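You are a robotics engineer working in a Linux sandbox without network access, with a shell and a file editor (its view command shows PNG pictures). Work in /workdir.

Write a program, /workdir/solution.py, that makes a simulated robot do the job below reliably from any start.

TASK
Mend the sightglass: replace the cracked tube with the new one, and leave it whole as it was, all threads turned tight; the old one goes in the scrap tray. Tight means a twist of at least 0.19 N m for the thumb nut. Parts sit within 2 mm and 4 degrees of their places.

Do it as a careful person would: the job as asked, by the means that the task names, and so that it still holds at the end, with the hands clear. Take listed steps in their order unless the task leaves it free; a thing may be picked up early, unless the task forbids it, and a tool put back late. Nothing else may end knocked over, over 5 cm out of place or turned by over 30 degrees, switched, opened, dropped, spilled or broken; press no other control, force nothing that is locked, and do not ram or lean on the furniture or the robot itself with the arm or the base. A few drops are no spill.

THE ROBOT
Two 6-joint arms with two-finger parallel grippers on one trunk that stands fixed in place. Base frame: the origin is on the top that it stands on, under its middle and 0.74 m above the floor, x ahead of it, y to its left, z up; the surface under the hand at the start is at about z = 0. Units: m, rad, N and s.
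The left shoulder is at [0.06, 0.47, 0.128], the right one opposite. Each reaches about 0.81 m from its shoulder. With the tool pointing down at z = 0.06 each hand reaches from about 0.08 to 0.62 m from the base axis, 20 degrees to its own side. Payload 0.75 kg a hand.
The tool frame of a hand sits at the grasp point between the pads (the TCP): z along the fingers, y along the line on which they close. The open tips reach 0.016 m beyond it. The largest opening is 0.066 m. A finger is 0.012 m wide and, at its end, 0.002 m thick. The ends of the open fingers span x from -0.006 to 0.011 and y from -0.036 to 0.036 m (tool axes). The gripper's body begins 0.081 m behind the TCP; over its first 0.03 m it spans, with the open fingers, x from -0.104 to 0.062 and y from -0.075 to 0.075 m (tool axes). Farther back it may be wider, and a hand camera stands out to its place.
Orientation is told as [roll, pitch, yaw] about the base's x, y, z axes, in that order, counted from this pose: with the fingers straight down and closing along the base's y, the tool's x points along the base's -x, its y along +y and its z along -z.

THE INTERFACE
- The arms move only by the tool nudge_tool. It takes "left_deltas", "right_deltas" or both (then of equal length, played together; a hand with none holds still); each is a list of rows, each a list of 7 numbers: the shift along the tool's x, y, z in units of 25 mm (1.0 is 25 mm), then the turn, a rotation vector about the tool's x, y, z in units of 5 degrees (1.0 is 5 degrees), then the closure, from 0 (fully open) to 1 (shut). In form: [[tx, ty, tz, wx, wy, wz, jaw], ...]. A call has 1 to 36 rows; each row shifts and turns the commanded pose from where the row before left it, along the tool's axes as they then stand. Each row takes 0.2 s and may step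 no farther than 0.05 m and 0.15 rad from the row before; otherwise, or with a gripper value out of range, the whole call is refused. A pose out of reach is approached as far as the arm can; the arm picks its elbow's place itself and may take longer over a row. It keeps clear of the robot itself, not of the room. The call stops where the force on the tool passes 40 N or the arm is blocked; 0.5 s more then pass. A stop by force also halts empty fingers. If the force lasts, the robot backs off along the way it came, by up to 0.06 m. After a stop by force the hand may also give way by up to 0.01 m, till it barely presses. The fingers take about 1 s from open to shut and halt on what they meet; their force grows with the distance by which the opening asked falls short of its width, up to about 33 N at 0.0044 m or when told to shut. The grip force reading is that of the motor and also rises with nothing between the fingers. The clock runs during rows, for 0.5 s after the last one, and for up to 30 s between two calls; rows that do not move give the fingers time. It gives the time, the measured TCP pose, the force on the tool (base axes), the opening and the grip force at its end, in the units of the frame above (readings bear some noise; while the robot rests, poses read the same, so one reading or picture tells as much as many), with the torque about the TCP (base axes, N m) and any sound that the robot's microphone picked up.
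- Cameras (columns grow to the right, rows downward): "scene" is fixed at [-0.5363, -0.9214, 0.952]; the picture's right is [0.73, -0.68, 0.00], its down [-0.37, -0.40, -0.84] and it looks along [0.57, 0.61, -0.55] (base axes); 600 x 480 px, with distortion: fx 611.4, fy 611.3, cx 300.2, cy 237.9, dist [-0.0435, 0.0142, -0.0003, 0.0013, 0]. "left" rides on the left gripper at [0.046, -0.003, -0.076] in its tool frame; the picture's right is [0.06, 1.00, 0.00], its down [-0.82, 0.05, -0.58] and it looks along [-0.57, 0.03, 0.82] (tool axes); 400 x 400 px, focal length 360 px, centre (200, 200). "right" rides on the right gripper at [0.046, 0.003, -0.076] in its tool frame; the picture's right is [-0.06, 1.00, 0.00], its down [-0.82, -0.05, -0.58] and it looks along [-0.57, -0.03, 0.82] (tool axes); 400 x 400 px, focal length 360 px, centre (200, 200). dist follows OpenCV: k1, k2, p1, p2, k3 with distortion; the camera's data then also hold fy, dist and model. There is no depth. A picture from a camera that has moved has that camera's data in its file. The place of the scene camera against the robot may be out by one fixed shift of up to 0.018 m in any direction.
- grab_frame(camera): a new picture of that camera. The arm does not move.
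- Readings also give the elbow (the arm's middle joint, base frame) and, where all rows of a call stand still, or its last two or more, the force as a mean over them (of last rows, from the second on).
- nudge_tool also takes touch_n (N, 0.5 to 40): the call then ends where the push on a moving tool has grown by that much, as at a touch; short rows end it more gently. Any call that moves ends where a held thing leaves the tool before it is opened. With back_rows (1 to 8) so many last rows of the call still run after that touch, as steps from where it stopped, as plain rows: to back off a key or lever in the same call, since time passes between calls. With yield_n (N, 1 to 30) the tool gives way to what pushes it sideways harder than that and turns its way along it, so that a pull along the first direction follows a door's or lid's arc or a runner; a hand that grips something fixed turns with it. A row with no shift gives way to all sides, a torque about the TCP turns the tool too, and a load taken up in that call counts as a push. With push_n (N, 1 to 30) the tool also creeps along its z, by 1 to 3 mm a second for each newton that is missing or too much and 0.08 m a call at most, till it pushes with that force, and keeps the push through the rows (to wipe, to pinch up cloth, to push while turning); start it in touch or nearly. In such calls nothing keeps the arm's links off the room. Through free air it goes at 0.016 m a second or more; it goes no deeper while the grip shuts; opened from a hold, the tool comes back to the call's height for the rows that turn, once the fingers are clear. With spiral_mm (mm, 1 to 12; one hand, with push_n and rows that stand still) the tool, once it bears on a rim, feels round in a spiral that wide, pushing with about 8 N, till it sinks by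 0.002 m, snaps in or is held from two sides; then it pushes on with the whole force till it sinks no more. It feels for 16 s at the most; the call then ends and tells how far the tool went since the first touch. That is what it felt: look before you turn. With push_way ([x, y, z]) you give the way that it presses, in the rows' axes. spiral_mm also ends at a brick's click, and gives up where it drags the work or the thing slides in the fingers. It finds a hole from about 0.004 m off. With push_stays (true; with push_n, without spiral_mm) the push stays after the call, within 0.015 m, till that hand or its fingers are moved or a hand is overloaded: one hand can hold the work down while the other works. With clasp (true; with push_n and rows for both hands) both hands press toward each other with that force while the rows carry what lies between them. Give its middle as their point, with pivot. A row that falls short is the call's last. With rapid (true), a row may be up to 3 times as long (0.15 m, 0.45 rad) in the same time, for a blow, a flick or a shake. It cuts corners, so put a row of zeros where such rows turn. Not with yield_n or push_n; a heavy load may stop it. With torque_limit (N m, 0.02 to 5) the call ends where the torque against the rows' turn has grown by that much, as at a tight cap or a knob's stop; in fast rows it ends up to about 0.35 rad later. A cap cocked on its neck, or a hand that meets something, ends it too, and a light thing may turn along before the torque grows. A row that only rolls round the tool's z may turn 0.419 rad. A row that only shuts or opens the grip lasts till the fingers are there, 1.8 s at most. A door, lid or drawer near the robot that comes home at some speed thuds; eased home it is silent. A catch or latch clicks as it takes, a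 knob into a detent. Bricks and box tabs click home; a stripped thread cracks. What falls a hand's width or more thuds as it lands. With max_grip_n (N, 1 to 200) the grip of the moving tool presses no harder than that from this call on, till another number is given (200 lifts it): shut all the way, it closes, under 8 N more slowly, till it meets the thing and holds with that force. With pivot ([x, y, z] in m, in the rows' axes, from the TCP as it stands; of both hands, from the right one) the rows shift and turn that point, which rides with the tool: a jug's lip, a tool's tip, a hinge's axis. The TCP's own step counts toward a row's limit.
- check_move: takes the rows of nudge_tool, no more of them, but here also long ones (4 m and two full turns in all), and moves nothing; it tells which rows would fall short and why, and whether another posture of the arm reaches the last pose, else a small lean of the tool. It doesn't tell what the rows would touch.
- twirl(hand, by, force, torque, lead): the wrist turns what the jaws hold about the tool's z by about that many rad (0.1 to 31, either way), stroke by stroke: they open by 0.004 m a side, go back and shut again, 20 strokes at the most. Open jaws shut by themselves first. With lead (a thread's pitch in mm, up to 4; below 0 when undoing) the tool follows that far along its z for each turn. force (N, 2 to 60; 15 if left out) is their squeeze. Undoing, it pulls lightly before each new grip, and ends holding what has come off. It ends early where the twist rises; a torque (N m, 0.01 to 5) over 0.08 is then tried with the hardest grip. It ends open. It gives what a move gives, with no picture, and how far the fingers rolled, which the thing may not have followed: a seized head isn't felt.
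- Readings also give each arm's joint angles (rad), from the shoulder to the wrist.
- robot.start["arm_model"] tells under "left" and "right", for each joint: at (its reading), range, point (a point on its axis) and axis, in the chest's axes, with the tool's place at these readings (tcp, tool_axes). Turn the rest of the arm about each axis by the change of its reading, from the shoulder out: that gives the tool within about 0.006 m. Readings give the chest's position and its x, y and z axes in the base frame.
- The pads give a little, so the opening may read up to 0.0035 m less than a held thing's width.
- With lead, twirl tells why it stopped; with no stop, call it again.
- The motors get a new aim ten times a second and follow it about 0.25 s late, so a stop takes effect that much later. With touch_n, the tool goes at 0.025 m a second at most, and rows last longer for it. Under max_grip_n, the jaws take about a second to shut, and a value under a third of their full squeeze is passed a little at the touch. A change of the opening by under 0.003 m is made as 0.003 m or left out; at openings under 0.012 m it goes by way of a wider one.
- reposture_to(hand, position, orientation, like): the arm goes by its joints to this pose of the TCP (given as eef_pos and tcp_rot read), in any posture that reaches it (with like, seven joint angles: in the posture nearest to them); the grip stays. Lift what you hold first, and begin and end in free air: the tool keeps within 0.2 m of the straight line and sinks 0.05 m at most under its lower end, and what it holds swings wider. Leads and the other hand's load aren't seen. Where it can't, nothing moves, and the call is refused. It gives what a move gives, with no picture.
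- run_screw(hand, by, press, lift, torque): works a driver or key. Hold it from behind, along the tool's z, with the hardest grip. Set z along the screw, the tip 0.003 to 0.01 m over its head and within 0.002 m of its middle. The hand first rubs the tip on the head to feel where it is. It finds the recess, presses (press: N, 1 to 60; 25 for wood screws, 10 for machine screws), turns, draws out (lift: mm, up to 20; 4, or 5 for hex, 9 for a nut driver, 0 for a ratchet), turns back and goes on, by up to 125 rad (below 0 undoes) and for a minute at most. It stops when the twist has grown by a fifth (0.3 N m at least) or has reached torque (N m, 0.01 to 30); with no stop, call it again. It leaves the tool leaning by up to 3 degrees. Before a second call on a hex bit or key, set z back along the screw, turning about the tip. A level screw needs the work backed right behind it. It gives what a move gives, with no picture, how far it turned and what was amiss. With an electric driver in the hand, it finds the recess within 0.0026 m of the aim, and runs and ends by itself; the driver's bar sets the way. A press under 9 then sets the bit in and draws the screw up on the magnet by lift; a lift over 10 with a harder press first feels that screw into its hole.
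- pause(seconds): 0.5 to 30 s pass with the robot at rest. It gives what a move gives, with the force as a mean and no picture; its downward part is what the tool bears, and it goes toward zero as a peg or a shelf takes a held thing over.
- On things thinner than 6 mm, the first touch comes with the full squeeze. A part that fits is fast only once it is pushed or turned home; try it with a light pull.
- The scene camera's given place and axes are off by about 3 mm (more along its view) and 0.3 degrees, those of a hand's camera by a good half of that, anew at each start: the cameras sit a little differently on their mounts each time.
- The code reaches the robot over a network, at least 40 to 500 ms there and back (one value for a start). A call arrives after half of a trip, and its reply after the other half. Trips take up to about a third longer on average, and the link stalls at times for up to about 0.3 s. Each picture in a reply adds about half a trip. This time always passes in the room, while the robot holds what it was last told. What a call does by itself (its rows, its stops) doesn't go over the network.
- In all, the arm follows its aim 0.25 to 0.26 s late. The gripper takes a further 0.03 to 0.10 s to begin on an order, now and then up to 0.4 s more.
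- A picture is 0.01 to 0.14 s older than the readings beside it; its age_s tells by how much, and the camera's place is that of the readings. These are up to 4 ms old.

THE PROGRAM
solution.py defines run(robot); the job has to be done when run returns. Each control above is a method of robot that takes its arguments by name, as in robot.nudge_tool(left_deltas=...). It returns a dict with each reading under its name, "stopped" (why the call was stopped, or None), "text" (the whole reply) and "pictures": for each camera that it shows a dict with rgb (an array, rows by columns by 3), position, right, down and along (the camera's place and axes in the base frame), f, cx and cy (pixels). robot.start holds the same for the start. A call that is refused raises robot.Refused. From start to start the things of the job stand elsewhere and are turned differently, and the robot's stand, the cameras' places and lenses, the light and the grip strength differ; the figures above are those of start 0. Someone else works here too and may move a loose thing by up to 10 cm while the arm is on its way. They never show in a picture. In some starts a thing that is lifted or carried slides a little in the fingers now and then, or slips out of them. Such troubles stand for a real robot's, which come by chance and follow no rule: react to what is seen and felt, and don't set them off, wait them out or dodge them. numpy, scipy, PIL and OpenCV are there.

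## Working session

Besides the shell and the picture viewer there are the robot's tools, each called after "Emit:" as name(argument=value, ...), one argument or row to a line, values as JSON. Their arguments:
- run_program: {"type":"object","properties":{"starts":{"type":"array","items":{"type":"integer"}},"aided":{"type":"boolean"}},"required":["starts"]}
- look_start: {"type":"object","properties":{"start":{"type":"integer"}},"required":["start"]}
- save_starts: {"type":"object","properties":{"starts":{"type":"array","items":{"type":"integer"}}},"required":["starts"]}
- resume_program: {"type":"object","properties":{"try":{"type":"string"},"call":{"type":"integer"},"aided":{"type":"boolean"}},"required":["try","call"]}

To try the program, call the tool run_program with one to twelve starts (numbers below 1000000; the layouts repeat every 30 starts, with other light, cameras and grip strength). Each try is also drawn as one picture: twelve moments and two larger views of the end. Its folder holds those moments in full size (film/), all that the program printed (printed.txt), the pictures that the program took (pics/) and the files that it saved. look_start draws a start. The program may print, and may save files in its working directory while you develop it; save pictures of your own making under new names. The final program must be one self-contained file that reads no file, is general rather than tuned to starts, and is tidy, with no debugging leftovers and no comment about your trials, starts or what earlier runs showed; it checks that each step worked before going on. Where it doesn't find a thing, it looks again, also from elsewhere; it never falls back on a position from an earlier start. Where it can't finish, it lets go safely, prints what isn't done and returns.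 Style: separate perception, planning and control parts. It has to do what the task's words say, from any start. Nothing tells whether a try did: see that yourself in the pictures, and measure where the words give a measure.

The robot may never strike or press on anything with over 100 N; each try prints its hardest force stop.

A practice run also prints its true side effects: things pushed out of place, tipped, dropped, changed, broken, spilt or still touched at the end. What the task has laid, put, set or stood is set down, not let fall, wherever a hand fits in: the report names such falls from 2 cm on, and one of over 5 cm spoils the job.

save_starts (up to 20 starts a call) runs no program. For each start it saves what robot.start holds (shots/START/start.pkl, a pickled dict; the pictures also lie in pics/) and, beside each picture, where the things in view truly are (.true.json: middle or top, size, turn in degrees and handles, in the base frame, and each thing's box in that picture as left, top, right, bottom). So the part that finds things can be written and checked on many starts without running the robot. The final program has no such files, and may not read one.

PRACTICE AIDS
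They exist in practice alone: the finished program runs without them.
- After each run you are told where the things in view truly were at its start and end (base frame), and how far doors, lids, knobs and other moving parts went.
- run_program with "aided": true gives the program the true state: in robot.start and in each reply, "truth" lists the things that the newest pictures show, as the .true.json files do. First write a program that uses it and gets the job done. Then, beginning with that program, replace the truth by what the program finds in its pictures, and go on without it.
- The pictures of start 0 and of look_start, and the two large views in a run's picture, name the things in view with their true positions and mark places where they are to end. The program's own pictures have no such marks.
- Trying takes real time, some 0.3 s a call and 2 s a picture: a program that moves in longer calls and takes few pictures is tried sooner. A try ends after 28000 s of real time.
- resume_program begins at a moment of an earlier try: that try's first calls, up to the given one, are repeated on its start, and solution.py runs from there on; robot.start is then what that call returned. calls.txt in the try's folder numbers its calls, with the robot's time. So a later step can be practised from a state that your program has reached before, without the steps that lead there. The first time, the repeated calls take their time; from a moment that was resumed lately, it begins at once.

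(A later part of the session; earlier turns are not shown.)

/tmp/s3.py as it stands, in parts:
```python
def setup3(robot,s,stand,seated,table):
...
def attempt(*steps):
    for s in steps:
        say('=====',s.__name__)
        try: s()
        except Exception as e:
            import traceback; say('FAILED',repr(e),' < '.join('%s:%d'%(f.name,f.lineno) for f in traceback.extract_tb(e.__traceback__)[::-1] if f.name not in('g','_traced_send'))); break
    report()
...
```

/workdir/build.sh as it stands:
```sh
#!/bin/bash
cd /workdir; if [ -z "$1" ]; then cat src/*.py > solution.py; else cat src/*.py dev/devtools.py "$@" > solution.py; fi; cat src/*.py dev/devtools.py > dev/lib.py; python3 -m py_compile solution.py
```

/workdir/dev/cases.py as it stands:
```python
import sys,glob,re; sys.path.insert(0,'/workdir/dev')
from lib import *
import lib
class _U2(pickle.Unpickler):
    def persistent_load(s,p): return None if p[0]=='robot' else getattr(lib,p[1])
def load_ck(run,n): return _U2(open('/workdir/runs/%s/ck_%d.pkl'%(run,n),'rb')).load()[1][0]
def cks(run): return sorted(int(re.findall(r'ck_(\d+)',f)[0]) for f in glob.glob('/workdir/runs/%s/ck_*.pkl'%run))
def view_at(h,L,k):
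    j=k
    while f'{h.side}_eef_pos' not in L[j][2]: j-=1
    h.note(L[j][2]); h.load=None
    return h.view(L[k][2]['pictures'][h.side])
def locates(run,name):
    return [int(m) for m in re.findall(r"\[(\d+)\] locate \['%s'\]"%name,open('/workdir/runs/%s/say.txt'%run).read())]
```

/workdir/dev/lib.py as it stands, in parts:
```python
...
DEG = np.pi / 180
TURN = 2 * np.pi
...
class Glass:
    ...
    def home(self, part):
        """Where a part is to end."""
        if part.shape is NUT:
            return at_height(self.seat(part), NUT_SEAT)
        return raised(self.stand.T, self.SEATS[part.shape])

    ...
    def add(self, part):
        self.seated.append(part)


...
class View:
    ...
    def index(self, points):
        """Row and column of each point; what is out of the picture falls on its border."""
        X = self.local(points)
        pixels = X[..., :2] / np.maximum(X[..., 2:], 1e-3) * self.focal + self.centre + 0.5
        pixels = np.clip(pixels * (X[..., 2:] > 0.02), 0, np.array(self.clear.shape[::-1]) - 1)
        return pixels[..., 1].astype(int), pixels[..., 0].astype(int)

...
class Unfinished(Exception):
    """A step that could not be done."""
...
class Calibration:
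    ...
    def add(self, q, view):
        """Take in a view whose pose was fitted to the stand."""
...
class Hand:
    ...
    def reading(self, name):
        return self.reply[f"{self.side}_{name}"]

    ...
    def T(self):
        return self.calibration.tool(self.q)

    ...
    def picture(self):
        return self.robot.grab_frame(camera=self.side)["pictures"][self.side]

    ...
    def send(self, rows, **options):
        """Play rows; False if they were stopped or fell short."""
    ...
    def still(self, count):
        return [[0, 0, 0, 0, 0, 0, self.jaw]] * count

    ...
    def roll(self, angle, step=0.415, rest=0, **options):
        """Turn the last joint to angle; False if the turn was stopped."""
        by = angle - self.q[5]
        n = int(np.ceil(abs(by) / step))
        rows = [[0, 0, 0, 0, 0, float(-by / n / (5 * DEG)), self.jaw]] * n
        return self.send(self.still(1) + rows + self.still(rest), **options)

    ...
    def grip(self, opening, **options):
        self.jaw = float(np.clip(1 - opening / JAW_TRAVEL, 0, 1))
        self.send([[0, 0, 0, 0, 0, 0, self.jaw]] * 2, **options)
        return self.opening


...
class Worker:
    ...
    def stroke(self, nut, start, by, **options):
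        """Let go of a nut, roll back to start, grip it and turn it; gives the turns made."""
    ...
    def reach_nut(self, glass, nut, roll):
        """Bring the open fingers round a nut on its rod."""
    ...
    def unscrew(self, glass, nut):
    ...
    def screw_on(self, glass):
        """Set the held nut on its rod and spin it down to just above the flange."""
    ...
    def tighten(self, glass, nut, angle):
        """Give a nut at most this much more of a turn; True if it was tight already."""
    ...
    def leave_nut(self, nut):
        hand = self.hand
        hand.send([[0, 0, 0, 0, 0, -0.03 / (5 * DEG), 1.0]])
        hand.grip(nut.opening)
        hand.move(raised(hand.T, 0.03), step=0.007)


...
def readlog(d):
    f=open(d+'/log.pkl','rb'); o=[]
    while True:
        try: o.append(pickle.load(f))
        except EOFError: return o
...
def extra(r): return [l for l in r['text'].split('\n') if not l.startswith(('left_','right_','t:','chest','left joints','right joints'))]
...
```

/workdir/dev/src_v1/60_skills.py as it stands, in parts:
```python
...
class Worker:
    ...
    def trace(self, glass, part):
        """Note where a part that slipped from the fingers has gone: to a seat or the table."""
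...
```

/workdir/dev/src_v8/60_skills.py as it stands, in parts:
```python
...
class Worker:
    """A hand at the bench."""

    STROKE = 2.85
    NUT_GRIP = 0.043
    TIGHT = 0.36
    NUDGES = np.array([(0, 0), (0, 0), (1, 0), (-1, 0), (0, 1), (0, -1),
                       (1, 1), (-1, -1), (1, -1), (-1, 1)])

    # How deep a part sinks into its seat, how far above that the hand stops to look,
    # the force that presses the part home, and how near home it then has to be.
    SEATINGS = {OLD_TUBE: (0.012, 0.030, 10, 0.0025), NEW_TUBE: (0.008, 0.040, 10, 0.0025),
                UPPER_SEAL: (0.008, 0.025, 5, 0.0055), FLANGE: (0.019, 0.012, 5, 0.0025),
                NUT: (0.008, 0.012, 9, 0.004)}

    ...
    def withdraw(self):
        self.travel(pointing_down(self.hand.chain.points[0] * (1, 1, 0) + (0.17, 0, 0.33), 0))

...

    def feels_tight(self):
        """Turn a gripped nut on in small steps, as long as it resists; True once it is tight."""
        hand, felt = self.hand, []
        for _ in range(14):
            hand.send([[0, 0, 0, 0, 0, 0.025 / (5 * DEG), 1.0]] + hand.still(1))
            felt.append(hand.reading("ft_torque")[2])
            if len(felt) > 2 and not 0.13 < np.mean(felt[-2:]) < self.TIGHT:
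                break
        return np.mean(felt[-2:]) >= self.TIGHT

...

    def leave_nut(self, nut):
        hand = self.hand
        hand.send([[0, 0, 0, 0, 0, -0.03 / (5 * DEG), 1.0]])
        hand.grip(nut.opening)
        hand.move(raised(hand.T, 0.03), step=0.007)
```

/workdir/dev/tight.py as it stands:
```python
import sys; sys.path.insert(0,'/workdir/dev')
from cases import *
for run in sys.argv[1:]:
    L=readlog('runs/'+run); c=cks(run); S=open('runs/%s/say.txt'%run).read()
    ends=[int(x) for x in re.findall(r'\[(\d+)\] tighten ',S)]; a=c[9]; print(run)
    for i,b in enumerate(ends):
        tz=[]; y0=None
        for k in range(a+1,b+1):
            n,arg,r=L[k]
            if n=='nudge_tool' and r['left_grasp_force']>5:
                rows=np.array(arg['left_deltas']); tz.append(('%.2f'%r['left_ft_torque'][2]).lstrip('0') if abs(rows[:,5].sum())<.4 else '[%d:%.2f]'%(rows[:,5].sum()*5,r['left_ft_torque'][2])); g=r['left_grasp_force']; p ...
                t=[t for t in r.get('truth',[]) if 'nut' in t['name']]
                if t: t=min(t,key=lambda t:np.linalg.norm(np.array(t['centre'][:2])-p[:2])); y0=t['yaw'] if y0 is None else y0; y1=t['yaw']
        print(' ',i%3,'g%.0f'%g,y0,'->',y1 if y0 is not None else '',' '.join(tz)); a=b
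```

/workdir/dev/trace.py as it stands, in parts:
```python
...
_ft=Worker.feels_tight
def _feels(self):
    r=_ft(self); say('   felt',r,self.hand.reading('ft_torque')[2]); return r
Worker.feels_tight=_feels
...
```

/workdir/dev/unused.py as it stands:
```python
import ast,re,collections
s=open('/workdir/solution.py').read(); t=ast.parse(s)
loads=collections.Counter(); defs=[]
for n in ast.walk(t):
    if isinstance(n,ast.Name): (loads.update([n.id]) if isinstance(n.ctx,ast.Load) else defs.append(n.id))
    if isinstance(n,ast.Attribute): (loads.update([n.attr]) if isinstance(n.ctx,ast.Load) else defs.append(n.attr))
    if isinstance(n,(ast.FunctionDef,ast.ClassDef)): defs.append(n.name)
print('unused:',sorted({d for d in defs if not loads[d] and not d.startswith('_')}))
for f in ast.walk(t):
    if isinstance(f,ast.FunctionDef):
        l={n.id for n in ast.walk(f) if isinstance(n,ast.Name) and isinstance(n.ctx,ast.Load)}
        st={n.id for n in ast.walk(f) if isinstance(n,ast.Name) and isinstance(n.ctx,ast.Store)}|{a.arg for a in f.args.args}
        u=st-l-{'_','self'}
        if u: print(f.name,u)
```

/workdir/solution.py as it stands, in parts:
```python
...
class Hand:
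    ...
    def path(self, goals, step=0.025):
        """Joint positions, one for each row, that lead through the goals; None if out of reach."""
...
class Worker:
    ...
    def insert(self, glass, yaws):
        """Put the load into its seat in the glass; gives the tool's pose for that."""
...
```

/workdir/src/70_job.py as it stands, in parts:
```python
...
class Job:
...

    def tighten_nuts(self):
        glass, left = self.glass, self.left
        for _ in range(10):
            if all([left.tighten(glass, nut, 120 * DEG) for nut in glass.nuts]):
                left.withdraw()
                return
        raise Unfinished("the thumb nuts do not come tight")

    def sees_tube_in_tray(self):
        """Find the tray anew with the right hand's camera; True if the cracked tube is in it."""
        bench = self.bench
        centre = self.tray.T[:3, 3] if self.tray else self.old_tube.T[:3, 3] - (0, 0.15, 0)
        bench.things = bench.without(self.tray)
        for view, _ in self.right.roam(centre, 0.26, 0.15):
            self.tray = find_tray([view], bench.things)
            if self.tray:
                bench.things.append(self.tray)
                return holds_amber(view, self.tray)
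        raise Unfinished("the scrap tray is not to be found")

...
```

```bash
cd /workdir; cat /tmp/undo.py; ls -l /tmp/undo.py; for f in $(grep -l "peak\|undo" runs/*/solution.py | sed 's/solution.py/printed.txt/' | head -400); do if grep -qE "0\.[345]" $f; then echo "$f: $(head -c 900 $f)"; fi; done | head -60; python3 dev/tight.py $(grep -l "tighten " runs/*/say.txt | sed 's/runs\///; s/\/say.txt//' | sort -n | tail -14) 2>&1 | awk '/start/{print; n=0; next} {n++; print $1,$3,$4,$5, $(NF-2),$(NF-1)}' | paste -sd'|' | sed 's/|\([0-9]*_start\)/\n\1/g' | cut -c1-420
```

```text
def probe(robot,ck):
    global _log
    robot=_log=Log(robot); job,_=restore(robot,*ck); w=job.left; h=w.hand
    robot.pause(seconds=30)
    for nut in job.glass.nuts:
        w.reach_nut(job.glass,nut,0.0); h.grip(0); out=[]
        for sense,n in ((-1,12),):
            for _ in range(n):
                h.send([[0,0,0,0,0,sense*0.025/(5*DEG),1.0]]+h.still(1)); out.append(h.reading('ft_torque')[2])
        say('UNDO',np.round(out,2)); h.grip(nut.opening); h.move(raised(h.T,0.03),step=0.007)
-rw-r--r-- 1 agent agent 500 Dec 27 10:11 /tmp/undo.py
runs/130_start315/printed.txt: begin [('seal', [0.172, 0.11, 0.07], 7), ('tube', [0.178, 0.11, 0.113], 8)]
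aside 3 F[4.91, -9.99, 0.51] [('seal', [0.169, 0.112, 0.067], 9), ('tube', [0.174, 0.112, 0.111], 8)]
aside 6 F[5.04, -9.31, 0.39] [('seal', [0.168, 0.112, 0.065], 4), ('tube', [0.171, 0.111, 0.113], 8)]
up [('seal', [0.168, 0.112, 0.065], 4), ('tube', [0.171, 0.112, 0.145], 1)]
runs/135_start330/printed.txt: begin [('seal', [0.221, 0.11, 0.072], 7), ('tube', [0.225, 0.111, 0.107], 7)]
aside 3 F[5.29, -8.61, -0.33] [('seal', [0.219, 0.11, 0.073], 7), ('tube', [0.223, 0.11, 0.108], 7)]
aside 6 F[4.31, -8.32, -0.61] [('seal', [0.214, 0.11, 0.073], 7), ('tube', [0.218, 0.11, 0.108], 7)]
lift [('seal', [0.214, 0.111, 0.078], 7), ('tube', [0.219, 0.111, 0.113], 7)]
up [('seal', [0.22, 0.111, 0.108], 2), ('tube', [0.219, 0.112, 0.144], 2)]
runs/136_start321/printed.txt: begin [('seal', [0.174, 0.11, 0.069], 3), ('tube', [0.176, 0.11, 0.105], 3)]
aside 3 F[5.03, -10.41, 0.27] [('seal', [0.172, 0.108, 0.069], 3), ('tube', [0.174, 0.109, 0.104], 3)]
aside 6 F[2.96, -5.51, -2.29] [('seal', [0.167, 0.11, 0.069], 3), ('tube', [0.169, 0.11, 0.105], 3)]
lift [('seal', [0.167, 0.11, 0.078], 3), ('tube', [0.169, 0.11, 0.113], 3)]
up [('seal', [0.174, 0.109, 0.105], 6), ('tube', [0.17, 0.109, 0.14], 6)]
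runs/137_start276/printed.txt: above [('seal', [0.131, 0.114, 0.068], 11), ('tube', [0.121, 0.11, 0.131], 1)]
pressed 10.0 [('seal', [0.131, 0.114, 0.068], 11), ('tube', [0.119, 0.109, 0.109], 1)]
0 h10.1 F-4 [('seal', [0.132, 0.114, 0.068], 11), ('tube', [0.122, 0.11, 0.109], 0)]
59 h10.4 F-2 [('tube', [0.122, 0.113, 0.109], 0)]
119 h10.1 F-2 [('tube', [0.12, 0.113, 0.109], 0)]
180 h9.9 F-5 [('tube', [0.117, 0.111, 0.109], 0)]
239 h9.6 F-3 [('tube', [0.117, 0.108, 0.109], 0)]
300 h10.0 F-1 [('seal', [0.129, 0.112, 0.068], 11), ('tube', [0.119, 0.107, 0.109], 2)]
360 h9.7 F-1 [('seal', [0.129, 0.112, 0.068], 10), ('tube', [0.124, 0.11, 0.109], 2)]
420 h8.8 F-3 [('seal', [0.125, 0.115, 0.069], 14), ('tube', [0.122, 0.114, 0.108], 2)]
479 h9.6 F-1 [('seal', [0.124, 0.116, 0.07], 16), ('tube', [0.12, 0.115, 0.109], 1)]
540 h9.4 F-4 [('seal', [0.121, 0.113, 0.069], 13), ('tube', [0.117, 0.113, 0.108], 1)]
600 h7.7 F-6 [('
runs/145_start296/printed.txt: [220] NOTE dropped top flange [ -0.98 239.74  10.33] [([-0.008, 0.218, 0.017], 0)]
[228] NOTE on glass False [ -0.98 239.74   0.  ] tilt 0.0
[232] NOTE seek top flange [ -0.98 239.74   0.  ] [ -2.38 216.02   0.6 ]
[330] NOTE cling
runs/149_start285/printed.txt: start [('seal', [0.171, 0.112, 0.066], 3), ('seal', [0.17, 0.11, 0.144], 179), ('tube', [0.171, 0.111, 0.103], 1)]
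[-0.02  0.14  3.68] [-0.5, 0.67, -5.22]
3.5 [('seal', [0.17, 0.109, 0.064], 0), ('seal', [0.17, 0.11, 0.148], 179), ('tube', [0.17, 0.108, 0.099], 0)]
[ 0.25 -0.33  7.18] [-0.27, -0.59, -5.24]
7 [('seal', [0.17, 0.109, 0.064], 0), ('seal', [0.17, 0.109, 0.152], 179), ('tube', [0.17, 0.108, 0.099], 0)]
[ 0.54  0.53 13.09] [0.65, -3.4, -3.47]
10.5 [('seal', [0.17, 0.109, 0.064], 0), ('seal', [0.171, 0.11, 0.158], 179), ('tube', [0.17, 0.108, 0.099], 0)]
[ 1.39 -2.03 16.77] [0.21, 0.01, -5.13]
14 [('seal', [0.17, 0.109, 0.064], 0), ('seal', [0.172, 0.107, 0.162], 178), ('tube', [0.17, 0.108, 0.099], 0)]
[ 0.11  0.39 17.9 ] [2.11, -5.03, -2.77]
17.5 [('seal', [0.17, 0.109, 0.064], 0), ('seal', [0.17, 0.11, 0.163], 179), ('tube', [0.17, 0.108, 0.099], 0)]
[-0.02  0.34 22.6 ] [1.0
runs/152_start285/printed.txt: start []
leaning 0.3310720370889069 (np.float64(0.771506822140803), array([171.94, 116.94,  69.2 ]), array([-0.18, -0.33,  0.93]), np.float64(22.127143812763148), array([0.17, 0.1 , 0.1 ])) 0.5011236667633057
Traceback (most recent call last):
  File "solution.py", line 2556, in run
    job.take_tube_out(); job.put_tube_in(); peek('end')
    ~~~~~~~~~~~~~~~~~^^
  File "solution.py", line 2223, in take_tube_out
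    self.park(self.old_tube)
    ~~~~~~~~~^^^^^^^^^^^^^^^
  File "solution.py", line 2187, in park
    self.transfer(self.left, part, lambda: self.put_on_table(self.left))
    ~~~~~~~~~~~~~^^^^^^^^^^^^^^^^^^^^^^^^^^^^^^^^^^^^^^^^^^^^^^^^^^^^^^^
  File "solution.py", line 2154, in transfer
    self.fetch(worker, part)
    ~~~~~~~~~~^^^^^^^^^^^^^^
  File "solution.py", line 2138, in fetch
    worker.take_from_table(part)
086_start340|0 137.0 -> 18.0 .06 [116:0.03]|1 129.0 -> 9.0 .05 [116:0.08]|2 140.0 -> 21.0 .01 [116:0.11]|0 17.0 -> -58.0 .44 .43|1 9.0 -> -41.0 .50 .46|2 21.0 -> -28.0 .24 .48|0 -58.0 -> -58.0 .42 .43|1 -41.0 -> -43.0 .45 .47|2 -28.0 -> -29.0 .45 .55
086_start341|0 148.0 -> 29.0 .00 [116:0.04]|1 152.0 -> 34.0 .05 [116:0.09]|2 131.0 -> 13.0 .07 [115:0.03]|0 29.0 -> -65.0 .43 .42|1 34.0 -> -26.0 .39 .38|2 13.0 -> -34.0 .35 .42|0 -65.0 -> -65.0 .54 .46|1 -26.0 -> -27.0 .44 .45|2 -34.0 -> -36.0 .41 .45
086_start342|0 148.0 -> 145.0 .40 .41|1 135.0 -> 134.0 .36 .45|2 109.0 -> -11.0 .07 [115:0.15]|0 145.0 -> 144.0 .43 .46|1 134.0 -> 134.0 .39 .42|2 -11.0 -> -130.0 .11 [116:0.29]|0 144.0 -> 144.0 .44 .46|1 134.0 -> 133.0 .42 .39|2 -130.0 -> -135.0 .34 .57
086_start344|0 138.0 -> 20.0 .03 [115:0.03]|1 132.0 -> 12.0 .05 [116:0.07]|2 124.0 -> 4.0 .05 [116:0.04]|0 19.0 -> -57.0 .38 .43|1 12.0 -> -85.0 .38 .40|2 4.0 -> -37.0 .33 .41|0 -57.0 -> -58.0 .36 .42|1 -85.0 -> -87.0 .40 .36|2 -37.0 -> -40.0 .40 .46
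086_start345|0 160.0 -> 40.0 .04 [116:0.06]|1 153.0 -> 34.0 .08 [116:0.04]|2 138.0 -> 19.0 .05 [115:0.07]|0 40.0 -> -63.0 .34 .45|1 34.0 -> -25.0 .36 .40|2 19.0 -> -34.0 .37 .35|0 -63.0 -> -64.0 .50 .46|1 -25.0 -> -27.0 .45 .40|2 -34.0 -> -36.0 .38 .40
086_start346|0 152.0 -> 33.0 .01 [116:0.00]|1 153.0 -> 34.0 .05 [116:0.05]|2 10.0 -> -109.0 .04 [115:0.00]|0 30.0 -> -44.0 .34 .42|1 34.0 -> -22.0 .39 .40|2 -109.0 -> -164.0 .35 .37|0 -44.0 -> -44.0 .45 .38|1 -22.0 -> -24.0 .39 .42|2 -164.0 -> -167.0 .40 .42
086_start347|0 150.0 -> 32.0 .02 [116:0.07]|1 88.0 -> -31.0 .03 [115:-0.01]|2 109.0 -> -10.0 .07 [116:0.07]|0 32.0 -> -54.0 .39 .43|1 -31.0 -> -90.0 .35 .39|2 -10.0 -> -52.0 .37 .35|0 -54.0 -> -55.0 .39 .48|1 -90.0 -> -92.0 .38 .45|2 -52.0 -> -55.0 .38 .38
086_start349|0 137.0 -> 18.0 .06 [116:0.05]|1 145.0 -> 26.0 .07 [115:0.04]|2 45.0 -> -74.0 .07 [115:0.02]|0 17.0 -> -72.0 .39 .38|1 27.0 -> -25.0 .33 .50|2 -74.0 -> -136.0 .36 .41|0 -72.0 -> -72.0 .39 .42|1 -25.0 -> -25.0 .38 .48|2 -136.0 -> -139.0 .35 .40
086_start350|0 174.0 -> 174.0 .44 .41|1 146.0 -> 145.0 .48 .46|2 100.0 -> 98.0 .39 .43
145_start285|0 175.0 -> 174.0 .40 .45|1 152.0 -> 32.0 .10 [116:0.13]|2 140.0 -> 20.0 .04 [116:0.04]|0 174.0 -> 173.0 .43 .42|1 33.0 -> -87.0 .13 [116:0.20]|2 20.0 -> -99.0 .06 [116:0.10]|0 174.0 -> 173.0 .47 .45|1 -86.0 -> -121.0 .37 .56|2 -99.0 -> 142.0 .10 [115:0.26]|0 173.0 -> 173.0 .46 .43|1 -121.0 -> -121.0 .45 .47|2 142.0 -> 55.0 .38 .40|0 173.0 -> 173.0 .32 .46|1 -121.0 -> -121.0 .39 .46|2 55.0 -> 53.0 .44 .39
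145_start295|0 77.0 -> -42.0 .06 [115:0.03]|1 125.0 -> 6.0 .09 [116:0.05]|2 143.0 -> 23.0 .07 [116:0.04]|0 -44.0 -> -133.0 .33 .39|1 6.0 -> -51.0 .52 .53|2 24.0 -> -30.0 .35 .39|0 -133.0 -> -134.0 .49 .55|1 -51.0 -> -51.0 .45 .50|2 -30.0 -> -32.0 .44 .43
145_start296|0 142.0 -> 139.0 .37 .40|1 159.0 -> 159.0 .41 .35|2 156.0 -> 150.0 .38 .41
161_start3|0 -26.0 -> -144.0 .00 [116:0.05]|1 -49.0 -> -168.0 .04 [116:0.04]|2 151.0 -> 32.0 -0.03 [115:0.03]|0 -145.0 -> 124.0 .27 .46|1 -168.0 -> 143.0 .32 .42|2 32.0 -> -29.0 .36 .39|0 124.0 -> 124.0 .37 .39|1 143.0 -> 141.0 .48 .42|2 -29.0 -> -30.0 .38 .36
161_start8|0 110.0 -> -9.0 .02 [116:0.07]|1 137.0 -> 18.0 .06 [116:0.08]|2 34.0 -> -85.0 .05 [116:0.03]|0 -10.0 -> -97.0 .37 .36|1 18.0 -> -49.0 .35 .38|2 -85.0 -> -140.0 .35 .38|0 -97.0 -> -98.0 .44 .45|1 -49.0 -> -53.0 .37 .39|2 -140.0 -> -142.0 .37 .35
```

```bash
cd /workdir; grep -H UNDO runs/*/say.txt | cut -c1-170; python3 dev/tight.py 145_start285 086_start342 086_start350 145_start296 086_start340 2>&1 | cut -c1-200
```

```text
runs/083_start327/say.txt:[775] UNDO [-0.19 -0.39 -0.33 -0.26 -0.28 -0.21 -0.21 -0.17 -0.16 -0.16 -0.14 -0.12]
runs/083_start327/say.txt:[799] UNDO [-0.25 -0.37 -0.46 -0.42 -0.4  -0.37 -0.32 -0.32 -0.27 -0.21 -0.27 -0.26]
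runs/083_start327/say.txt:[822] UNDO [-0.31 -0.33 -0.31 -0.3  -0.24 -0.25 -0.28 -0.21 -0.19 -0.2  -0.17 -0.09]
runs/084_start327/say.txt:[71] UNDO [-0.29 -0.32 -0.27 -0.29 -0.29 -0.3  -0.26 -0.27 -0.22 -0.22 -0.2  -0.23]
runs/084_start327/say.txt:[94] UNDO [-0.31 -0.27 -0.32 -0.32 -0.28 -0.33 -0.3  -0.23 -0.22 -0.21 -0.19 -0.2 ]
runs/084_start327/say.txt:[122] UNDO [-0.31 -0.3  -0.33 -0.33 -0.34 -0.29 -0.31 -0.33 -0.21 -0.24 -0.22 -0.21]
runs/085_start329/say.txt:[877] UNDO [-0.35 -0.54 -0.5  -0.48 -0.53 -0.38 -0.38 -0.29 -0.39 -0.37 -0.44 -0.46]
runs/085_start329/say.txt:[900] UNDO [-0.32 -0.33 -0.31 -0.26 -0.3  -0.25 -0.25 -0.27 -0.25 -0.19 -0.19 -0.24]
runs/085_start329/say.txt:[923] UNDO [-0.32 -0.29 -0.31 -0.27 -0.27 -0.27 -0.22 -0.27 -0.25 -0.21 -0.27 -0.2 ]
145_start285
  0 g33 175.0 -> 174.0 .00 .34 .40 .45 -0.01
  1 g33 152.0 -> 32.0 -0.03 .05 .07 .10 [116:0.13] -0.12
  2 g33 140.0 -> 20.0 -0.02 .02 .04 .04 [116:0.04] -0.07
  0 g32 174.0 -> 173.0 .01 .33 .43 .42 .04
  1 g33 33.0 -> -87.0 .03 .12 .09 .13 [116:0.20] -0.16
  2 g33 20.0 -> -99.0 -0.02 .05 -0.01 .06 [116:0.10] -0.08
  0 g33 174.0 -> 173.0 .03 .31 .47 .45 -0.04
  1 g33 -86.0 -> -121.0 .01 .20 .16 .22 .18 .17 .18 .20 .22 .26 .20 .21 .19 .24 .24 [100:-0.23] .09 .28 .37 .56 .12
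  2 g33 -99.0 -> 142.0 .01 .08 .06 .10 [115:0.26] -0.18
  0 g33 173.0 -> 173.0 .00 .31 .46 .43 .00
  1 g33 -121.0 -> -121.0 .04 .22 .45 .47 .10
  2 g33 142.0 -> 55.0 .01 .18 .19 .21 .20 .21 .19 .27 .25 .22 .20 .20 .27 .24 .23 [100:-0.33] .14 .38 .40 -0.10
  0 g33 173.0 -> 173.0 -0.02 .31 .33 .32 .46 -0.02
  1 g33 -121.0 -> -121.0 -0.02 .26 .39 .46 .09
  2 g33 55.0 -> 53.0 .01 .26 .44 .39 -0.02
086_start342
  0 g33 148.0 -> 145.0 -0.02 .33 .40 .41 .02
  1 g33 135.0 -> 134.0 -0.02 .29 .36 .45 .03
  2 g33 109.0 -> -11.0 -0.02 .08 .05 .07 [115:0.15] -0.12
  0 g33 145.0 -> 144.0 .05 .28 .43 .46 .10
  1 g33 134.0 -> 134.0 .02 .33 .39 .42 .02
  2 g34 -11.0 -> -130.0 -0.03 .12 .14 .11 [116:0.29] -0.09
  0 g34 144.0 -> 144.0 -0.02 .33 .44 .46 .03
  1 g33 134.0 -> 133.0 .02 .32 .42 .39 .04
  2 g33 -130.0 -> -135.0 -0.05 .24 .22 .27 .22 .34 .57 .23
086_start350
  0 g33 174.0 -> 174.0 .01 .38 .44 .41 .03
  1 g33 146.0 -> 145.0 -0.01 .31 .48 .46 .10
  2 g33 100.0 -> 98.0 -0.01 .32 .39 .43 .03
145_start296
  0 g33 142.0 -> 139.0 -0.01 .32 .37 .40 .00
  1 g33 159.0 -> 159.0 .04 .32 .41 .35 .02
  2 g34 156.0 -> 150.0 .00 .20 .30 .29 .33 .38 .41 -0.05
086_start340
  0 g33 137.0 -> 18.0 .02 .05 .07 .06 [116:0.03] .01
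  1 g33 129.0 -> 9.0 .02 .03 .05 .05 [116:0.08] -0.04
  2 g33 140.0 -> 21.0 .04 .02 .03 .01 [116:0.11] .00
  0 g33 17.0 -> -58.0 .02 .06 .06 .04 [116:-0.40] -0.04 .20 .44 .43 .01
  1 g33 9.0 -> -41.0 .01 .10 .15 .17 .14 .14 .16 .15 .21 .20 .17 .16 .19 .21 .17 [100:-0.26] .12 .50 .46 .04
  2 g33 21.0 -> -28.0 -0.01 .10 .14 .15 .13 .16 .17 .14 .14 .17 .18 .21 .20 .19 .25 [100:-0.45] -0.06 .24 .48 .03
  0 g33 -58.0 -> -58.0 .01 .31 .42 .43 -0.04
  1 g34 -41.0 -> -43.0 .02 .30 .45 .47 .16
  2 g33 -28.0 -> -29.0 .01 .35 .45 .55 .13
```

```bash
cd /workdir; cat > /tmp/probe.py <<'E'
def nutyaw(h,n):
    h.picture()
    t=[t for t in _log.truth if 'nut' in t['name'] and np.linalg.norm(np.array(t['centre'][:2])-n.T[:2,3])<.02]
    f=[t for t in _log.truth if 'flange' in t['name']]
    return '(%s z%s fl %s)'%(t[0]['yaw'] if t else None, t[0]['foot_top_z'] if t else None, (f[0]['foot_top_z'],f[0]['tilt']) if f else None)
def steps(h,sense,count,stop=9,size=0.025):
    out=[]
    for _ in range(count):
        h.send([[0,0,0,0,0,sense*size/(5*DEG),1.0]]+h.still(1)); out.append(h.reading('ft_torque')[2])
        if extra(h.reply)[1:]: out.append(9); print(extra(h.reply))
        if len(out)>1 and np.mean(out[-2:])*sense>stop: break
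    return ' '.join(('%.2f'%x).replace('0.','.') for x in out)
E
cat > /tmp/e13.py <<'E'
def run(robot):
    job=setup3(robot,391,np.array([.22,.11,0]),['tube','upper_seal','flange'],dict(old=(.286,-.084)))
    g,left=job.glass,job.left; h=left.hand
    for n in g.nuts: n.T=g.home(n); g.add(n)
    for k,n in enumerate(g.nuts):
        left.reach_nut(g,n,0); h.grip(0); print('NUT',k,nutyaw(h,n))
        if k==0:
            print(' off',steps(h,-1,8,size=.1),nutyaw(h,n))
            print(' on',steps(h,1,45,.4),nutyaw(h,n))
            print(' off',steps(h,-1,6),nutyaw(h,n))
            print(' on hard',steps(h,1,16,.65),nutyaw(h,n))
            print(' off',steps(h,-1,7),nutyaw(h,n))
            print(' on',steps(h,1,16,.4),nutyaw(h,n))
        elif k==1:
            print(' on hard',steps(h,1,12,.65),nutyaw(h,n))
            print(' off',steps(h,-1,8),nutyaw(h,n))
            print(' on',steps(h,1,16,.4),nutyaw(h,n))
        else:
            print(' off',steps(h,-1,10,size=.1),nutyaw(h,n))
            print(' on',steps(h,1,55,.4),nutyaw(h,n))
            print(' off',steps(h,-1,6),nutyaw(h,n))
        left.leave_nut(n)
E
./build.sh dev/trace.py /tmp/s3.py /tmp/probe.py /tmp/e13.py
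```

```text
(no output)
```

Emit:
resume_program(
  try="182_start391",
  call=1074,
  aided=true,
)

```text
start 391: the program ran to its end; ended at 1899 s after 253 calls; force stops 0; side effects: none; picture: runs/187_start391/film.png
truly, at the start (base frame, m): new tube middle [0.276, 0.314, 0.038], turned -121.0 degrees; top flange middle [0.22, 0.11, 0.152], turned -90.0 degrees; thumb nut middle [0.264, 0.11, 0.164], turned -90.0 degrees; thumb nut middle [0.198, 0.148, 0.164], turned -90.0 degrees; thumb nut middle [0.198, 0.072, 0.164], turned -90.0 degrees; cracked tube middle [0.22, 0.11, 0.099], turned -90.0 degrees; scrap tray top [0.287, -0.086, 0.004], turned -70.0 degrees; leaflet middle [0.488, 0.256, 0.133], turned -89.0 degrees
truly, at the end (base frame, m): rubber seal middle [0.221, 0.11, 0.063], turned -90.0 degrees; new tube middle [0.221, 0.11, 0.099], turned -150.0 degrees; rubber seal middle [0.221, 0.11, 0.134], turned -84.0 degrees; top flange middle [0.22, 0.109, 0.152], turned -90.0 degrees; thumb nut middle [0.198, 0.148, 0.163], turned -148.0 degrees; thumb nut middle [0.198, 0.072, 0.163], turned 83.0 degrees; cracked tube middle [0.286, -0.084, 0.042], turned -134.0 degrees; scrap tray top [0.287, -0.086, 0.004], turned -70.0 degrees; scrap tray middle [0.287, -0.086, 0.02], turned -70.0 degrees; can bell middle [-0.05, 0.09, 0.015], turned -77.0 degrees; leaflet middle [0.488, 0.256, 0.133], turned -89.0 degrees
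cal True 5
NUT 0 (-124.0 z[0.146, 0.182] fl ([0.135, 0.169], 0))
 off -.08 -.06 -.08 -.06 -.07 -.06 -.05 -.05 (-78.0 z[0.146, 0.182] fl ([0.135, 0.169], 0))
 on .06 .03 .06 .06 .05 .02 .01 .05 .05 .05 .06 .04 .01 .08 .06 .06 .08 .07 .08 .06 .10 .07 .00 .09 .04 .11 .06 .06 .10 .03 .05 .03 .30 .47 .48 (-124.0 z[0.146, 0.182] fl ([0.135, 0.169], 0))
 off .24 -.01 -.13 -.11 -.07 -.08 (-118.0 z[0.146, 0.182] fl ([0.135, 0.169], 0))
 on hard .03 .07 .06 .10 .15 .46 .52 .55 .58 .51 .47 .46 .43 .36 .36 .40 (-124.0 z[0.146, 0.182] fl ([0.135, 0.169], 0))
 off .16 -.02 -.03 -.05 -.08 -.03 -.05 (-116.0 z[0.146, 0.182] fl ([0.135, 0.169], 0))
 on .04 .07 .07 .08 .05 .10 .31 .47 .49 (-124.0 z[0.146, 0.182] fl ([0.135, 0.169], 0))
NUT 1 (-153.0 z[0.145, 0.181] fl ([0.135, 0.169], 0))
 on hard .31 .36 .42 .44 .49 .48 .54 .55 .53 .51 .49 .44 (-153.0 z[0.145, 0.181] fl ([0.135, 0.169], 0))
 off .28 -.08 -.17 -.18 -.12 -.11 -.15 -.14 (-144.0 z[0.145, 0.181] fl ([0.135, 0.169], 0))
 on .13 .17 .16 .17 .17 .20 .16 .45 .45 (-153.0 z[0.145, 0.181] fl ([0.135, 0.169], 0))
NUT 2 (77.0 z[0.145, 0.181] fl ([0.135, 0.169], 0))
 off -.16 -.19 -.14 -.14 -.16 -.14 -.11 -.13 -.06 -.09 (133.0 z[0.145, 0.181] fl ([0.135, 0.169], 0))
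 on .12 .11 .15 .12 .12 .14 .13 .11 .14 .16 .17 .14 .12 .12 .11 .13 .12 .15 .16 .15 .14 .18 .16 .16 .22 .16 .15 .13 .19 .21 .18 .21 .19 .19 .21 .20 .22 .24 .26 .22 .24 .21 .24 .39 .50 (76.0 z[0.145, 0.181] fl ([0.135, 0.169], 0))
 off .15 -.13 -.17 -.16 -.15 -.14 (82.0 z[0.145, 0.181] fl ([0.135, 0.169], 0))
```

```bash
cd /workdir; cp dev/solution_v8.py solution.py
```

```text
(no output)
```

```bash
cd /workdir; cat > /tmp/e13.py <<'E'
def run(robot):
    job=setup3(robot,391,np.array([.22,.11,0]),['tube','upper_seal','flange'],dict(old=(.286,-.084)))
    g,left=job.glass,job.left; h=left.hand
    for n in g.nuts: n.T=g.home(n); g.add(n)
    n=g.nuts[0]
    def home(tag):
        for _ in range(6):
            if left.tighten(g,n,120*DEG): break
        left.reach_nut(g,n,0); h.grip(0); y=nutyaw(h,n)
        print(tag,_,y,'off',steps(h,-1,5),'on',steps(h,1,12,.38)); left.leave_nut(n)
    for turns in (1,):
        left.reach_nut(g,n,0); t=0
        for _ in range(turns): t+=left.stroke(n,-left.STROKE,TURN)
        print('backed',t,nutyaw(h,n)); left.leave_nut(n); home('after %d'%turns)
    left.reach_nut(g,n,0); t=0
    for _ in range(4): t+=left.stroke(n,-left.STROKE,TURN)
    print('backed',t,nutyaw(h,n))
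    while t>.4: t+=left.stroke(n,left.STROKE,-(t-.35)*TURN,torque_limit=.25)
    left.leave_nut(n); home('after 4')
    left.unscrew(g,n); print('off',nutyaw(h,n)); left.screw_on(g); g.add(n); print('on',nutyaw(h,n)); home('anew')
E
./build.sh dev/trace.py /tmp/s3.py /tmp/probe.py /tmp/e13.py
```

```text
(no output)
```

Emit:
resume_program(
  try="182_start391",
  call=1074,
  aided=true,
)

```text
start 391: the program ran to its end; ended at 2354 s after 511 calls; force stops 0; side effects: none; picture: runs/188_start391/film.png
truly, at the start (base frame, m): new tube middle [0.276, 0.314, 0.038], turned -121.0 degrees; top flange middle [0.22, 0.11, 0.152], turned -90.0 degrees; thumb nut middle [0.264, 0.11, 0.164], turned -90.0 degrees; thumb nut middle [0.198, 0.148, 0.164], turned -90.0 degrees; thumb nut middle [0.198, 0.072, 0.164], turned -90.0 degrees; cracked tube middle [0.22, 0.11, 0.099], turned -90.0 degrees; scrap tray top [0.287, -0.086, 0.004], turned -70.0 degrees; leaflet middle [0.488, 0.256, 0.133], turned -89.0 degrees
truly, at the end (base frame, m): rubber seal middle [0.222, 0.11, 0.063], turned -91.0 degrees; new tube middle [0.221, 0.11, 0.099], turned -151.0 degrees; rubber seal middle [0.221, 0.11, 0.134], turned -84.0 degrees; top flange middle [0.221, 0.109, 0.152], turned -90.0 degrees; thumb nut middle [0.264, 0.11, 0.164], turned 99.0 degrees; thumb nut middle [0.198, 0.148, 0.164], turned -152.0 degrees; thumb nut middle [0.198, 0.072, 0.164], turned 76.0 degrees; cracked tube middle [0.286, -0.084, 0.042], turned -134.0 degrees; scrap tray middle [0.287, -0.086, 0.02], turned -70.0 degrees; leaflet middle [0.488, 0.256, 0.133], turned -89.0 degrees; can bell middle [-0.05, 0.09, 0.015], turned -77.0 degrees
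cal True 5
backed 0.9011086781428135 (-159.0 z[0.147, 0.183] fl ([0.135, 0.169], 1))
after 1 5 (-53.0 z[0.146, 0.182] fl ([0.136, 0.169], 0)) off -.26 -.32 -.29 -.17 -.22 on .15 .16 .14 .29 .27 .32 .34 .38 .38 .44
backed 3.5998900505953384 (162.0 z[0.15, 0.186] fl ([0.135, 0.169], 1))
after 4 2 (-45.0 z[0.146, 0.182] fl ([0.136, 0.169], 0)) off -.31 -.37 -.25 -.23 -.28 on .10 .26 .29 .28 .43 .39
off (67.0 z[0.166, 0.203] fl ([0.135, 0.169], 1))
on (-158.0 z[0.146, 0.182] fl ([0.135, 0.169], 1))
anew 2 (101.0 z[0.146, 0.182] fl ([0.136, 0.169], 0)) off -.24 -.27 -.34 -.27 -.27 on .11 .29 .30 .30 .31 .29 .31 .40 .38
```

```bash
cd /workdir; cp dev/solution_v8.py solution.py; cat > /tmp/trk.py <<'E'
import sys; sys.path.insert(0,'/workdir/dev')
from cases import *
for run in sys.argv[1:]:
    L=readlog('runs/'+run); c=cks(run); print(run); last=None
    for k in range(c[8],len(L)):
        r=L[k][2]; T=r.get('truth',[])
        nuts=sorted([(np.round(np.degrees(np.arctan2(t['centre'][1]-f['centre'][1],t['centre'][0]-f['centre'][0]))%360/120)%3,t['yaw'],t['foot_top_z'][0]) for f in T if f['name']=='top flange' for t in T if 'nut' in t['name'] and t['centre'][2]>.15])
        o=[(t['name'][-4:],t['foot_top_z'][0],t['tilt']) for t in T if t['name'] in('top flange','rubber seal','new tube')]
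        if L[k][0]=='grab_frame' and nuts: print(' ',k,' '.join('%d:%d/%.0f'%(a,b,z*1e3) for a,b,z in nuts),' '.join('%s%.0f,%d'%(a,b*1e3,c_) for a,b,c_ in o))
E
python3 /tmp/trk.py 145_start285 086_start340 2>&1 | cut -c1-150 | head -60
```

```text
145_start285
  499 0:15/166 seal58,0 tube61,0 seal129,179 ange135,1
  536 0:175/146 seal58,0 tube61,0 seal129,180 ange136,0
  540 0:175/146 seal58,0 tube61,0 ange136,0
  551 0:175/146 1:8/169 seal58,0 tube61,0 seal129,180 ange136,0
  588 0:175/146 1:152/146 tube61,0 seal129,180 ange136,0
  592 0:175/146 1:152/146 tube61,0 ange136,0
  604 0:175/146 1:152/146 2:-3/167 tube61,0 seal129,180 ange136,0
  651 0:175/146 1:152/146 2:140/146 tube61,0 seal129,180 ange136,0
  654 0:175/146 1:152/146 2:140/146 seal58,0 tube61,0 seal129,180 ange136,0
  669 0:174/146 1:152/146 2:140/146 tube61,0 seal129,180 ange136,0
  685 0:174/146 1:33/146 2:140/146 tube61,0 seal129,180 ange136,0
  703 0:174/146 1:33/146 2:20/146 seal58,0 tube61,0 seal129,180 ange136,0
  720 0:173/146 1:33/146 2:20/146 tube61,0 seal129,180 ange136,0
  736 0:174/146 1:-86/146 2:20/146 tube61,0 seal129,179 ange135,1
  752 0:174/146 1:-86/146 2:-99/146 seal58,0 tube61,0 seal129,179 ange135,1
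  767 0:173/146 1:-86/146 2:-99/146 tube61,0 seal129,179 ange135,1
  801 0:173/146 1:-121/145 2:-99/146 tube61,0 seal129,179 ange135,1
  817 0:173/146 1:-121/145 2:142/145 seal58,0 tube61,0 seal128,179 ange135,1
  833 0:173/146 1:-121/145 2:142/145 tube61,0 seal128,179 ange135,1
  848 0:173/146 1:-121/145 2:142/145 tube61,0 seal128,179 ange135,1
  878 0:173/146 1:-121/145 2:55/145 seal58,0 tube61,0 ange135,1
  897 0:173/146 1:-121/145 2:55/145 tube61,0 seal128,179 ange135,1
  912 0:173/146 1:-121/145 2:55/145 tube61,0 seal128,179 ange135,1
  930 0:173/146 1:-121/145 2:53/145 seal58,0 tube61,0 seal128,179 ange135,1
  933 0:173/146 1:-121/145 2:53/145 seal58,0 tube61,0 seal128,179 ange135,1
  936 0:173/146 1:-121/145 2:53/145 seal58,0 tube61,0 seal128,179 ange135,1
  939 0:173/146 1:-121/145 2:53/145 seal58,0 tube61,0 seal128,179 ange135,1
  943 0:173/146 1:-121/145 2:53/145 seal58,0 tube61,0 seal128,179 ange135,1
  947 0:173/146 1:-121/145 2:53/145 tube61,0 seal128,179 ange135,1
  960 0:173/146 1:-121/145 2:53/145 tube61,0 seal128,179 ange135,1
  979 0:173/146 1:-121/145 2:53/145 seal58,0 tube61,0 seal128,179 ange135,1
086_start340
  480 0:-8/178 seal58,0 tube61,0 ange136,0
  528 0:137/146 seal58,0 tube61,0 ange136,0
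  532 0:137/146 seal58,0 tube61,0 ange136,0
  546 0:137/146 1:-18/167 seal58,0 tube61,0 seal129,180 ange136,0
  586 0:137/146 1:130/146 seal58,0 tube61,0 seal129,180 ange136,0
  590 0:137/146 1:130/146 seal58,0 tube61,0 ange136,0
  606 0:137/146 1:130/146 2:0/178 seal58,0 tube61,0 ange136,0
  653 0:137/146 1:130/146 2:145/146 seal58,0 tube61,0 seal129,180 ange136,0
  656 0:137/146 1:130/146 2:145/146 seal58,0 tube61,0 seal129,180 ange136,0
  676 0:18/146 1:130/146 2:145/146 seal58,0 tube61,0 seal129,180 ange136,0
  692 0:18/146 1:9/146 2:145/146 seal58,0 tube61,0 seal129,180 ange136,0
  712 0:18/146 1:9/146 2:21/146 seal58,0 tube61,0 seal129,180 ange136,0
  733 0:-58/146 1:9/146 2:21/146 seal58,0 tube61,0 seal129,180 ange136,0
  763 0:-58/146 1:-41/146 2:21/146 seal58,0 tube61,0 seal129,180 ange136,0
  793 0:-58/146 1:-41/146 2:-28/146 seal58,0 tube61,0 seal129,180 ange136,0
  810 0:-58/146 1:-41/146 2:-28/146 seal58,0 tube61,0 seal129,180 ange136,0
  827 0:-58/146 1:-43/146 2:-28/146 seal58,0 tube61,0 seal129,180 ange136,0
  844 0:-58/146 1:-43/146 2:-29/146 seal58,0 tube61,0 seal129,180 ange136,0
  847 0:-58/146 1:-43/146 2:-29/146 seal58,0 tube61,0 seal129,180 ange136,0
  850 0:-58/146 1:-43/146 2:-29/146 seal58,0 tube61,0 seal129,180 ange136,0
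  853 0:-58/146 1:-43/146 2:-29/146 seal58,0 tube61,0 seal129,180 ange136,0
  857 0:-58/146 1:-43/146 2:-29/146 seal58,0 tube61,0 seal129,180 ange136,0
  861 0:-58/146 1:-43/146 2:-29/146 seal58,0 tube61,0 seal129,180 ange136,0
  877 0:-58/146 1:-43/146 2:-29/146 seal58,0 tube61,0 seal129,180 ange136,0
  899 0:-58/146 1:-43/146 2:-29/146 seal58,0 tube61,0 seal129,180 ange136,0
```

```bash
cd /workdir; python3 - <<'E'
p='src/60_skills.py'; s=open(p).read()
old=s[s.index('    def feels_tight(self):'):s.index('    def leave_nut')]
new='''    def twist(self, angle):
        """Turn a gripped nut on by a small angle; gives the twist that the hand then feels."""
        hand = self.hand
        hand.send([[0, 0, 0, 0, 0, angle / (5 * DEG), 1.0]] + hand.still(1))
        return hand.reading("ft_torque")[2]

    def feels_tight(self, slack=2):
        """Turn a gripped nut on in small steps, as long as it resists; True once it is tight."""
        felt = [self.twist(0.025) for _ in range(2)]
        for step in range(2, 12 + slack):
            felt.append(self.twist(0.025))
            if np.mean(felt[-2:]) >= self.TIGHT:
                return True
            if np.mean(felt[-2:]) <= 0.13 and step >= slack:
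                break
        return False

    def tighten(self, glass, nut, angle):
        """Give a nut at most this much more of a turn.

        If it would hardly turn, gives the twist that it takes to undo it; else None.
        """
        hand, holds = self.hand, None
        self.reach_nut(glass, nut, angle / 2)
        hand.grip(0)
        start = hand.q[5]
        tight = self.feels_tight()
        if not tight and not hand.roll(start - angle, 0.1, torque_limit=0.2):
            tight = self.feels_tight()
        if tight and start - hand.q[5] < 15 * DEG:
            undoing = [-self.twist(-0.025) for _ in range(5)]
            if self.feels_tight(slack=8):
                holds = np.mean(undoing[2:])
        self.leave_nut(nut)
        return holds

    def free_nut(self, glass, nut):
        """Undo by a turn a nut that has jammed short of the flange, and run it down again."""
        self.reach_nut(glass, nut, 0.0)
        turns = self.stroke(nut, -self.STROKE, TURN)
        self.stroke(nut, self.STROKE, -max(turns - 0.15, 0.1) * TURN, torque_limit=0.25)
        self.leave_nut(nut)

'''
s=s.replace(old,new).replace("    TIGHT = 0.36\n","    TIGHT, HOLDING = 0.36, 0.23\n"); open(p,'w').write(s)
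p='src/70_job.py'; s=open(p).read()
old=s[s.index('    def tighten_nuts(self):'):s.index('    def sees_tube_in_tray')]
new='''    def tighten_nuts(self):
        """Tighten the nuts in turn, till none goes on and each takes a firm twist to undo."""
        glass, left = self.glass, self.left
        for _ in range(30):
            twists = [left.tighten(glass, nut, 120 * DEG) for nut in glass.nuts]
            if None in twists:
                continue
            if min(twists) > left.HOLDING:
                print("The thumb nuts hold with", ", ".join(f"{t:.2f}" for t in twists), "N m.")
                left.withdraw()
                return
            left.free_nut(glass, glass.nuts[np.argmin(twists)])
        raise Unfinished("the thumb nuts do not come tight")

'''
s=s.replace(old,new); open(p,'w').write(s)
s=open('dev/trace.py').read().replace("def _feels(self):\n    r=_ft(self)","def _feels(self,**k):\n    r=_ft(self,**k)"); open('dev/trace.py','w').write(s)
E
cat > /tmp/e13.py <<'E'
def run(robot):
    job=setup3(robot,391,np.array([.22,.11,0]),['tube','upper_seal','flange'],dict(old=(.286,-.084)))
    g,left=job.glass,job.left; h=left.hand
    for n in g.nuts: n.T=g.home(n); g.add(n)
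    t0=Worker.tighten; cnt=[0]
    def t(self,g_,n,a):
        cnt[0]+=1
        if cnt[0]>24: raise Unfinished('test limit')
        r=t0(self,g_,n,a); print(g.nuts.index(n),r and round(r,2),end=' | '); return r
    Worker.tighten=t
    f0=Worker.free_nut
    def f(self,g_,n): print('\nFREE',g.nuts.index(n)); f0(self,g_,n)
    Worker.free_nut=f
    attempt(job.tighten_nuts)
E
./build.sh dev/trace.py /tmp/s3.py /tmp/probe.py /tmp/e13.py
```

```text
(no output)
```

Emit:
resume_program(
  try="182_start391",
  call=1074,
  aided=true,
)

```text
start 391: the program ran to its end; ended at 2110 s after 381 calls; force stops 0; side effects: none; picture: runs/189_start391/film.png
truly, at the start (base frame, m): new tube middle [0.276, 0.314, 0.038], turned -121.0 degrees; top flange middle [0.22, 0.11, 0.152], turned -90.0 degrees; thumb nut middle [0.264, 0.11, 0.164], turned -90.0 degrees; thumb nut middle [0.198, 0.148, 0.164], turned -90.0 degrees; thumb nut middle [0.198, 0.072, 0.164], turned -90.0 degrees; cracked tube middle [0.22, 0.11, 0.099], turned -90.0 degrees; scrap tray top [0.287, -0.086, 0.004], turned -70.0 degrees; leaflet middle [0.488, 0.256, 0.133], turned -89.0 degrees
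truly, at the end (base frame, m): rubber seal middle [0.221, 0.11, 0.063], turned -91.0 degrees; new tube middle [0.221, 0.11, 0.099], turned -150.0 degrees; top flange middle [0.221, 0.11, 0.152], turned -90.0 degrees; thumb nut middle [0.264, 0.11, 0.164], turned -53.0 degrees; thumb nut middle [0.198, 0.148, 0.164], turned -152.0 degrees; thumb nut middle [0.198, 0.072, 0.164], turned 76.0 degrees; cracked tube middle [0.286, -0.084, 0.042], turned -134.0 degrees; leaflet middle [0.488, 0.256, 0.133], turned -89.0 degrees
cal True 5
0 0.06 | 1 0.12 | 2 0.18 | 
FREE 0
0 None | 1 None | 2 None | 0 None | 1 None | 2 None | 0 0.25 | 1 0.34 | 2 0.33 | The thumb nuts hold with 0.25, 0.34, 0.33 N m.
[26] ===== tighten_nuts
```

```bash
cd /workdir; ./build.sh; awk 'length>100' solution.py; python3 dev/unused.py; grep -nE 'truth|pickle|say\(|open\(' solution.py
```

```text
unused: []
```

```bash
cd /workdir; ./build.sh; python3 -c "import solution"; grep -cE 'truth|pickle|say\(|open\(' solution.py; cp solution.py dev/solution_v9.py; rm -rf dev/src_v9; cp -r src dev/src_v9
```

```text
0
```

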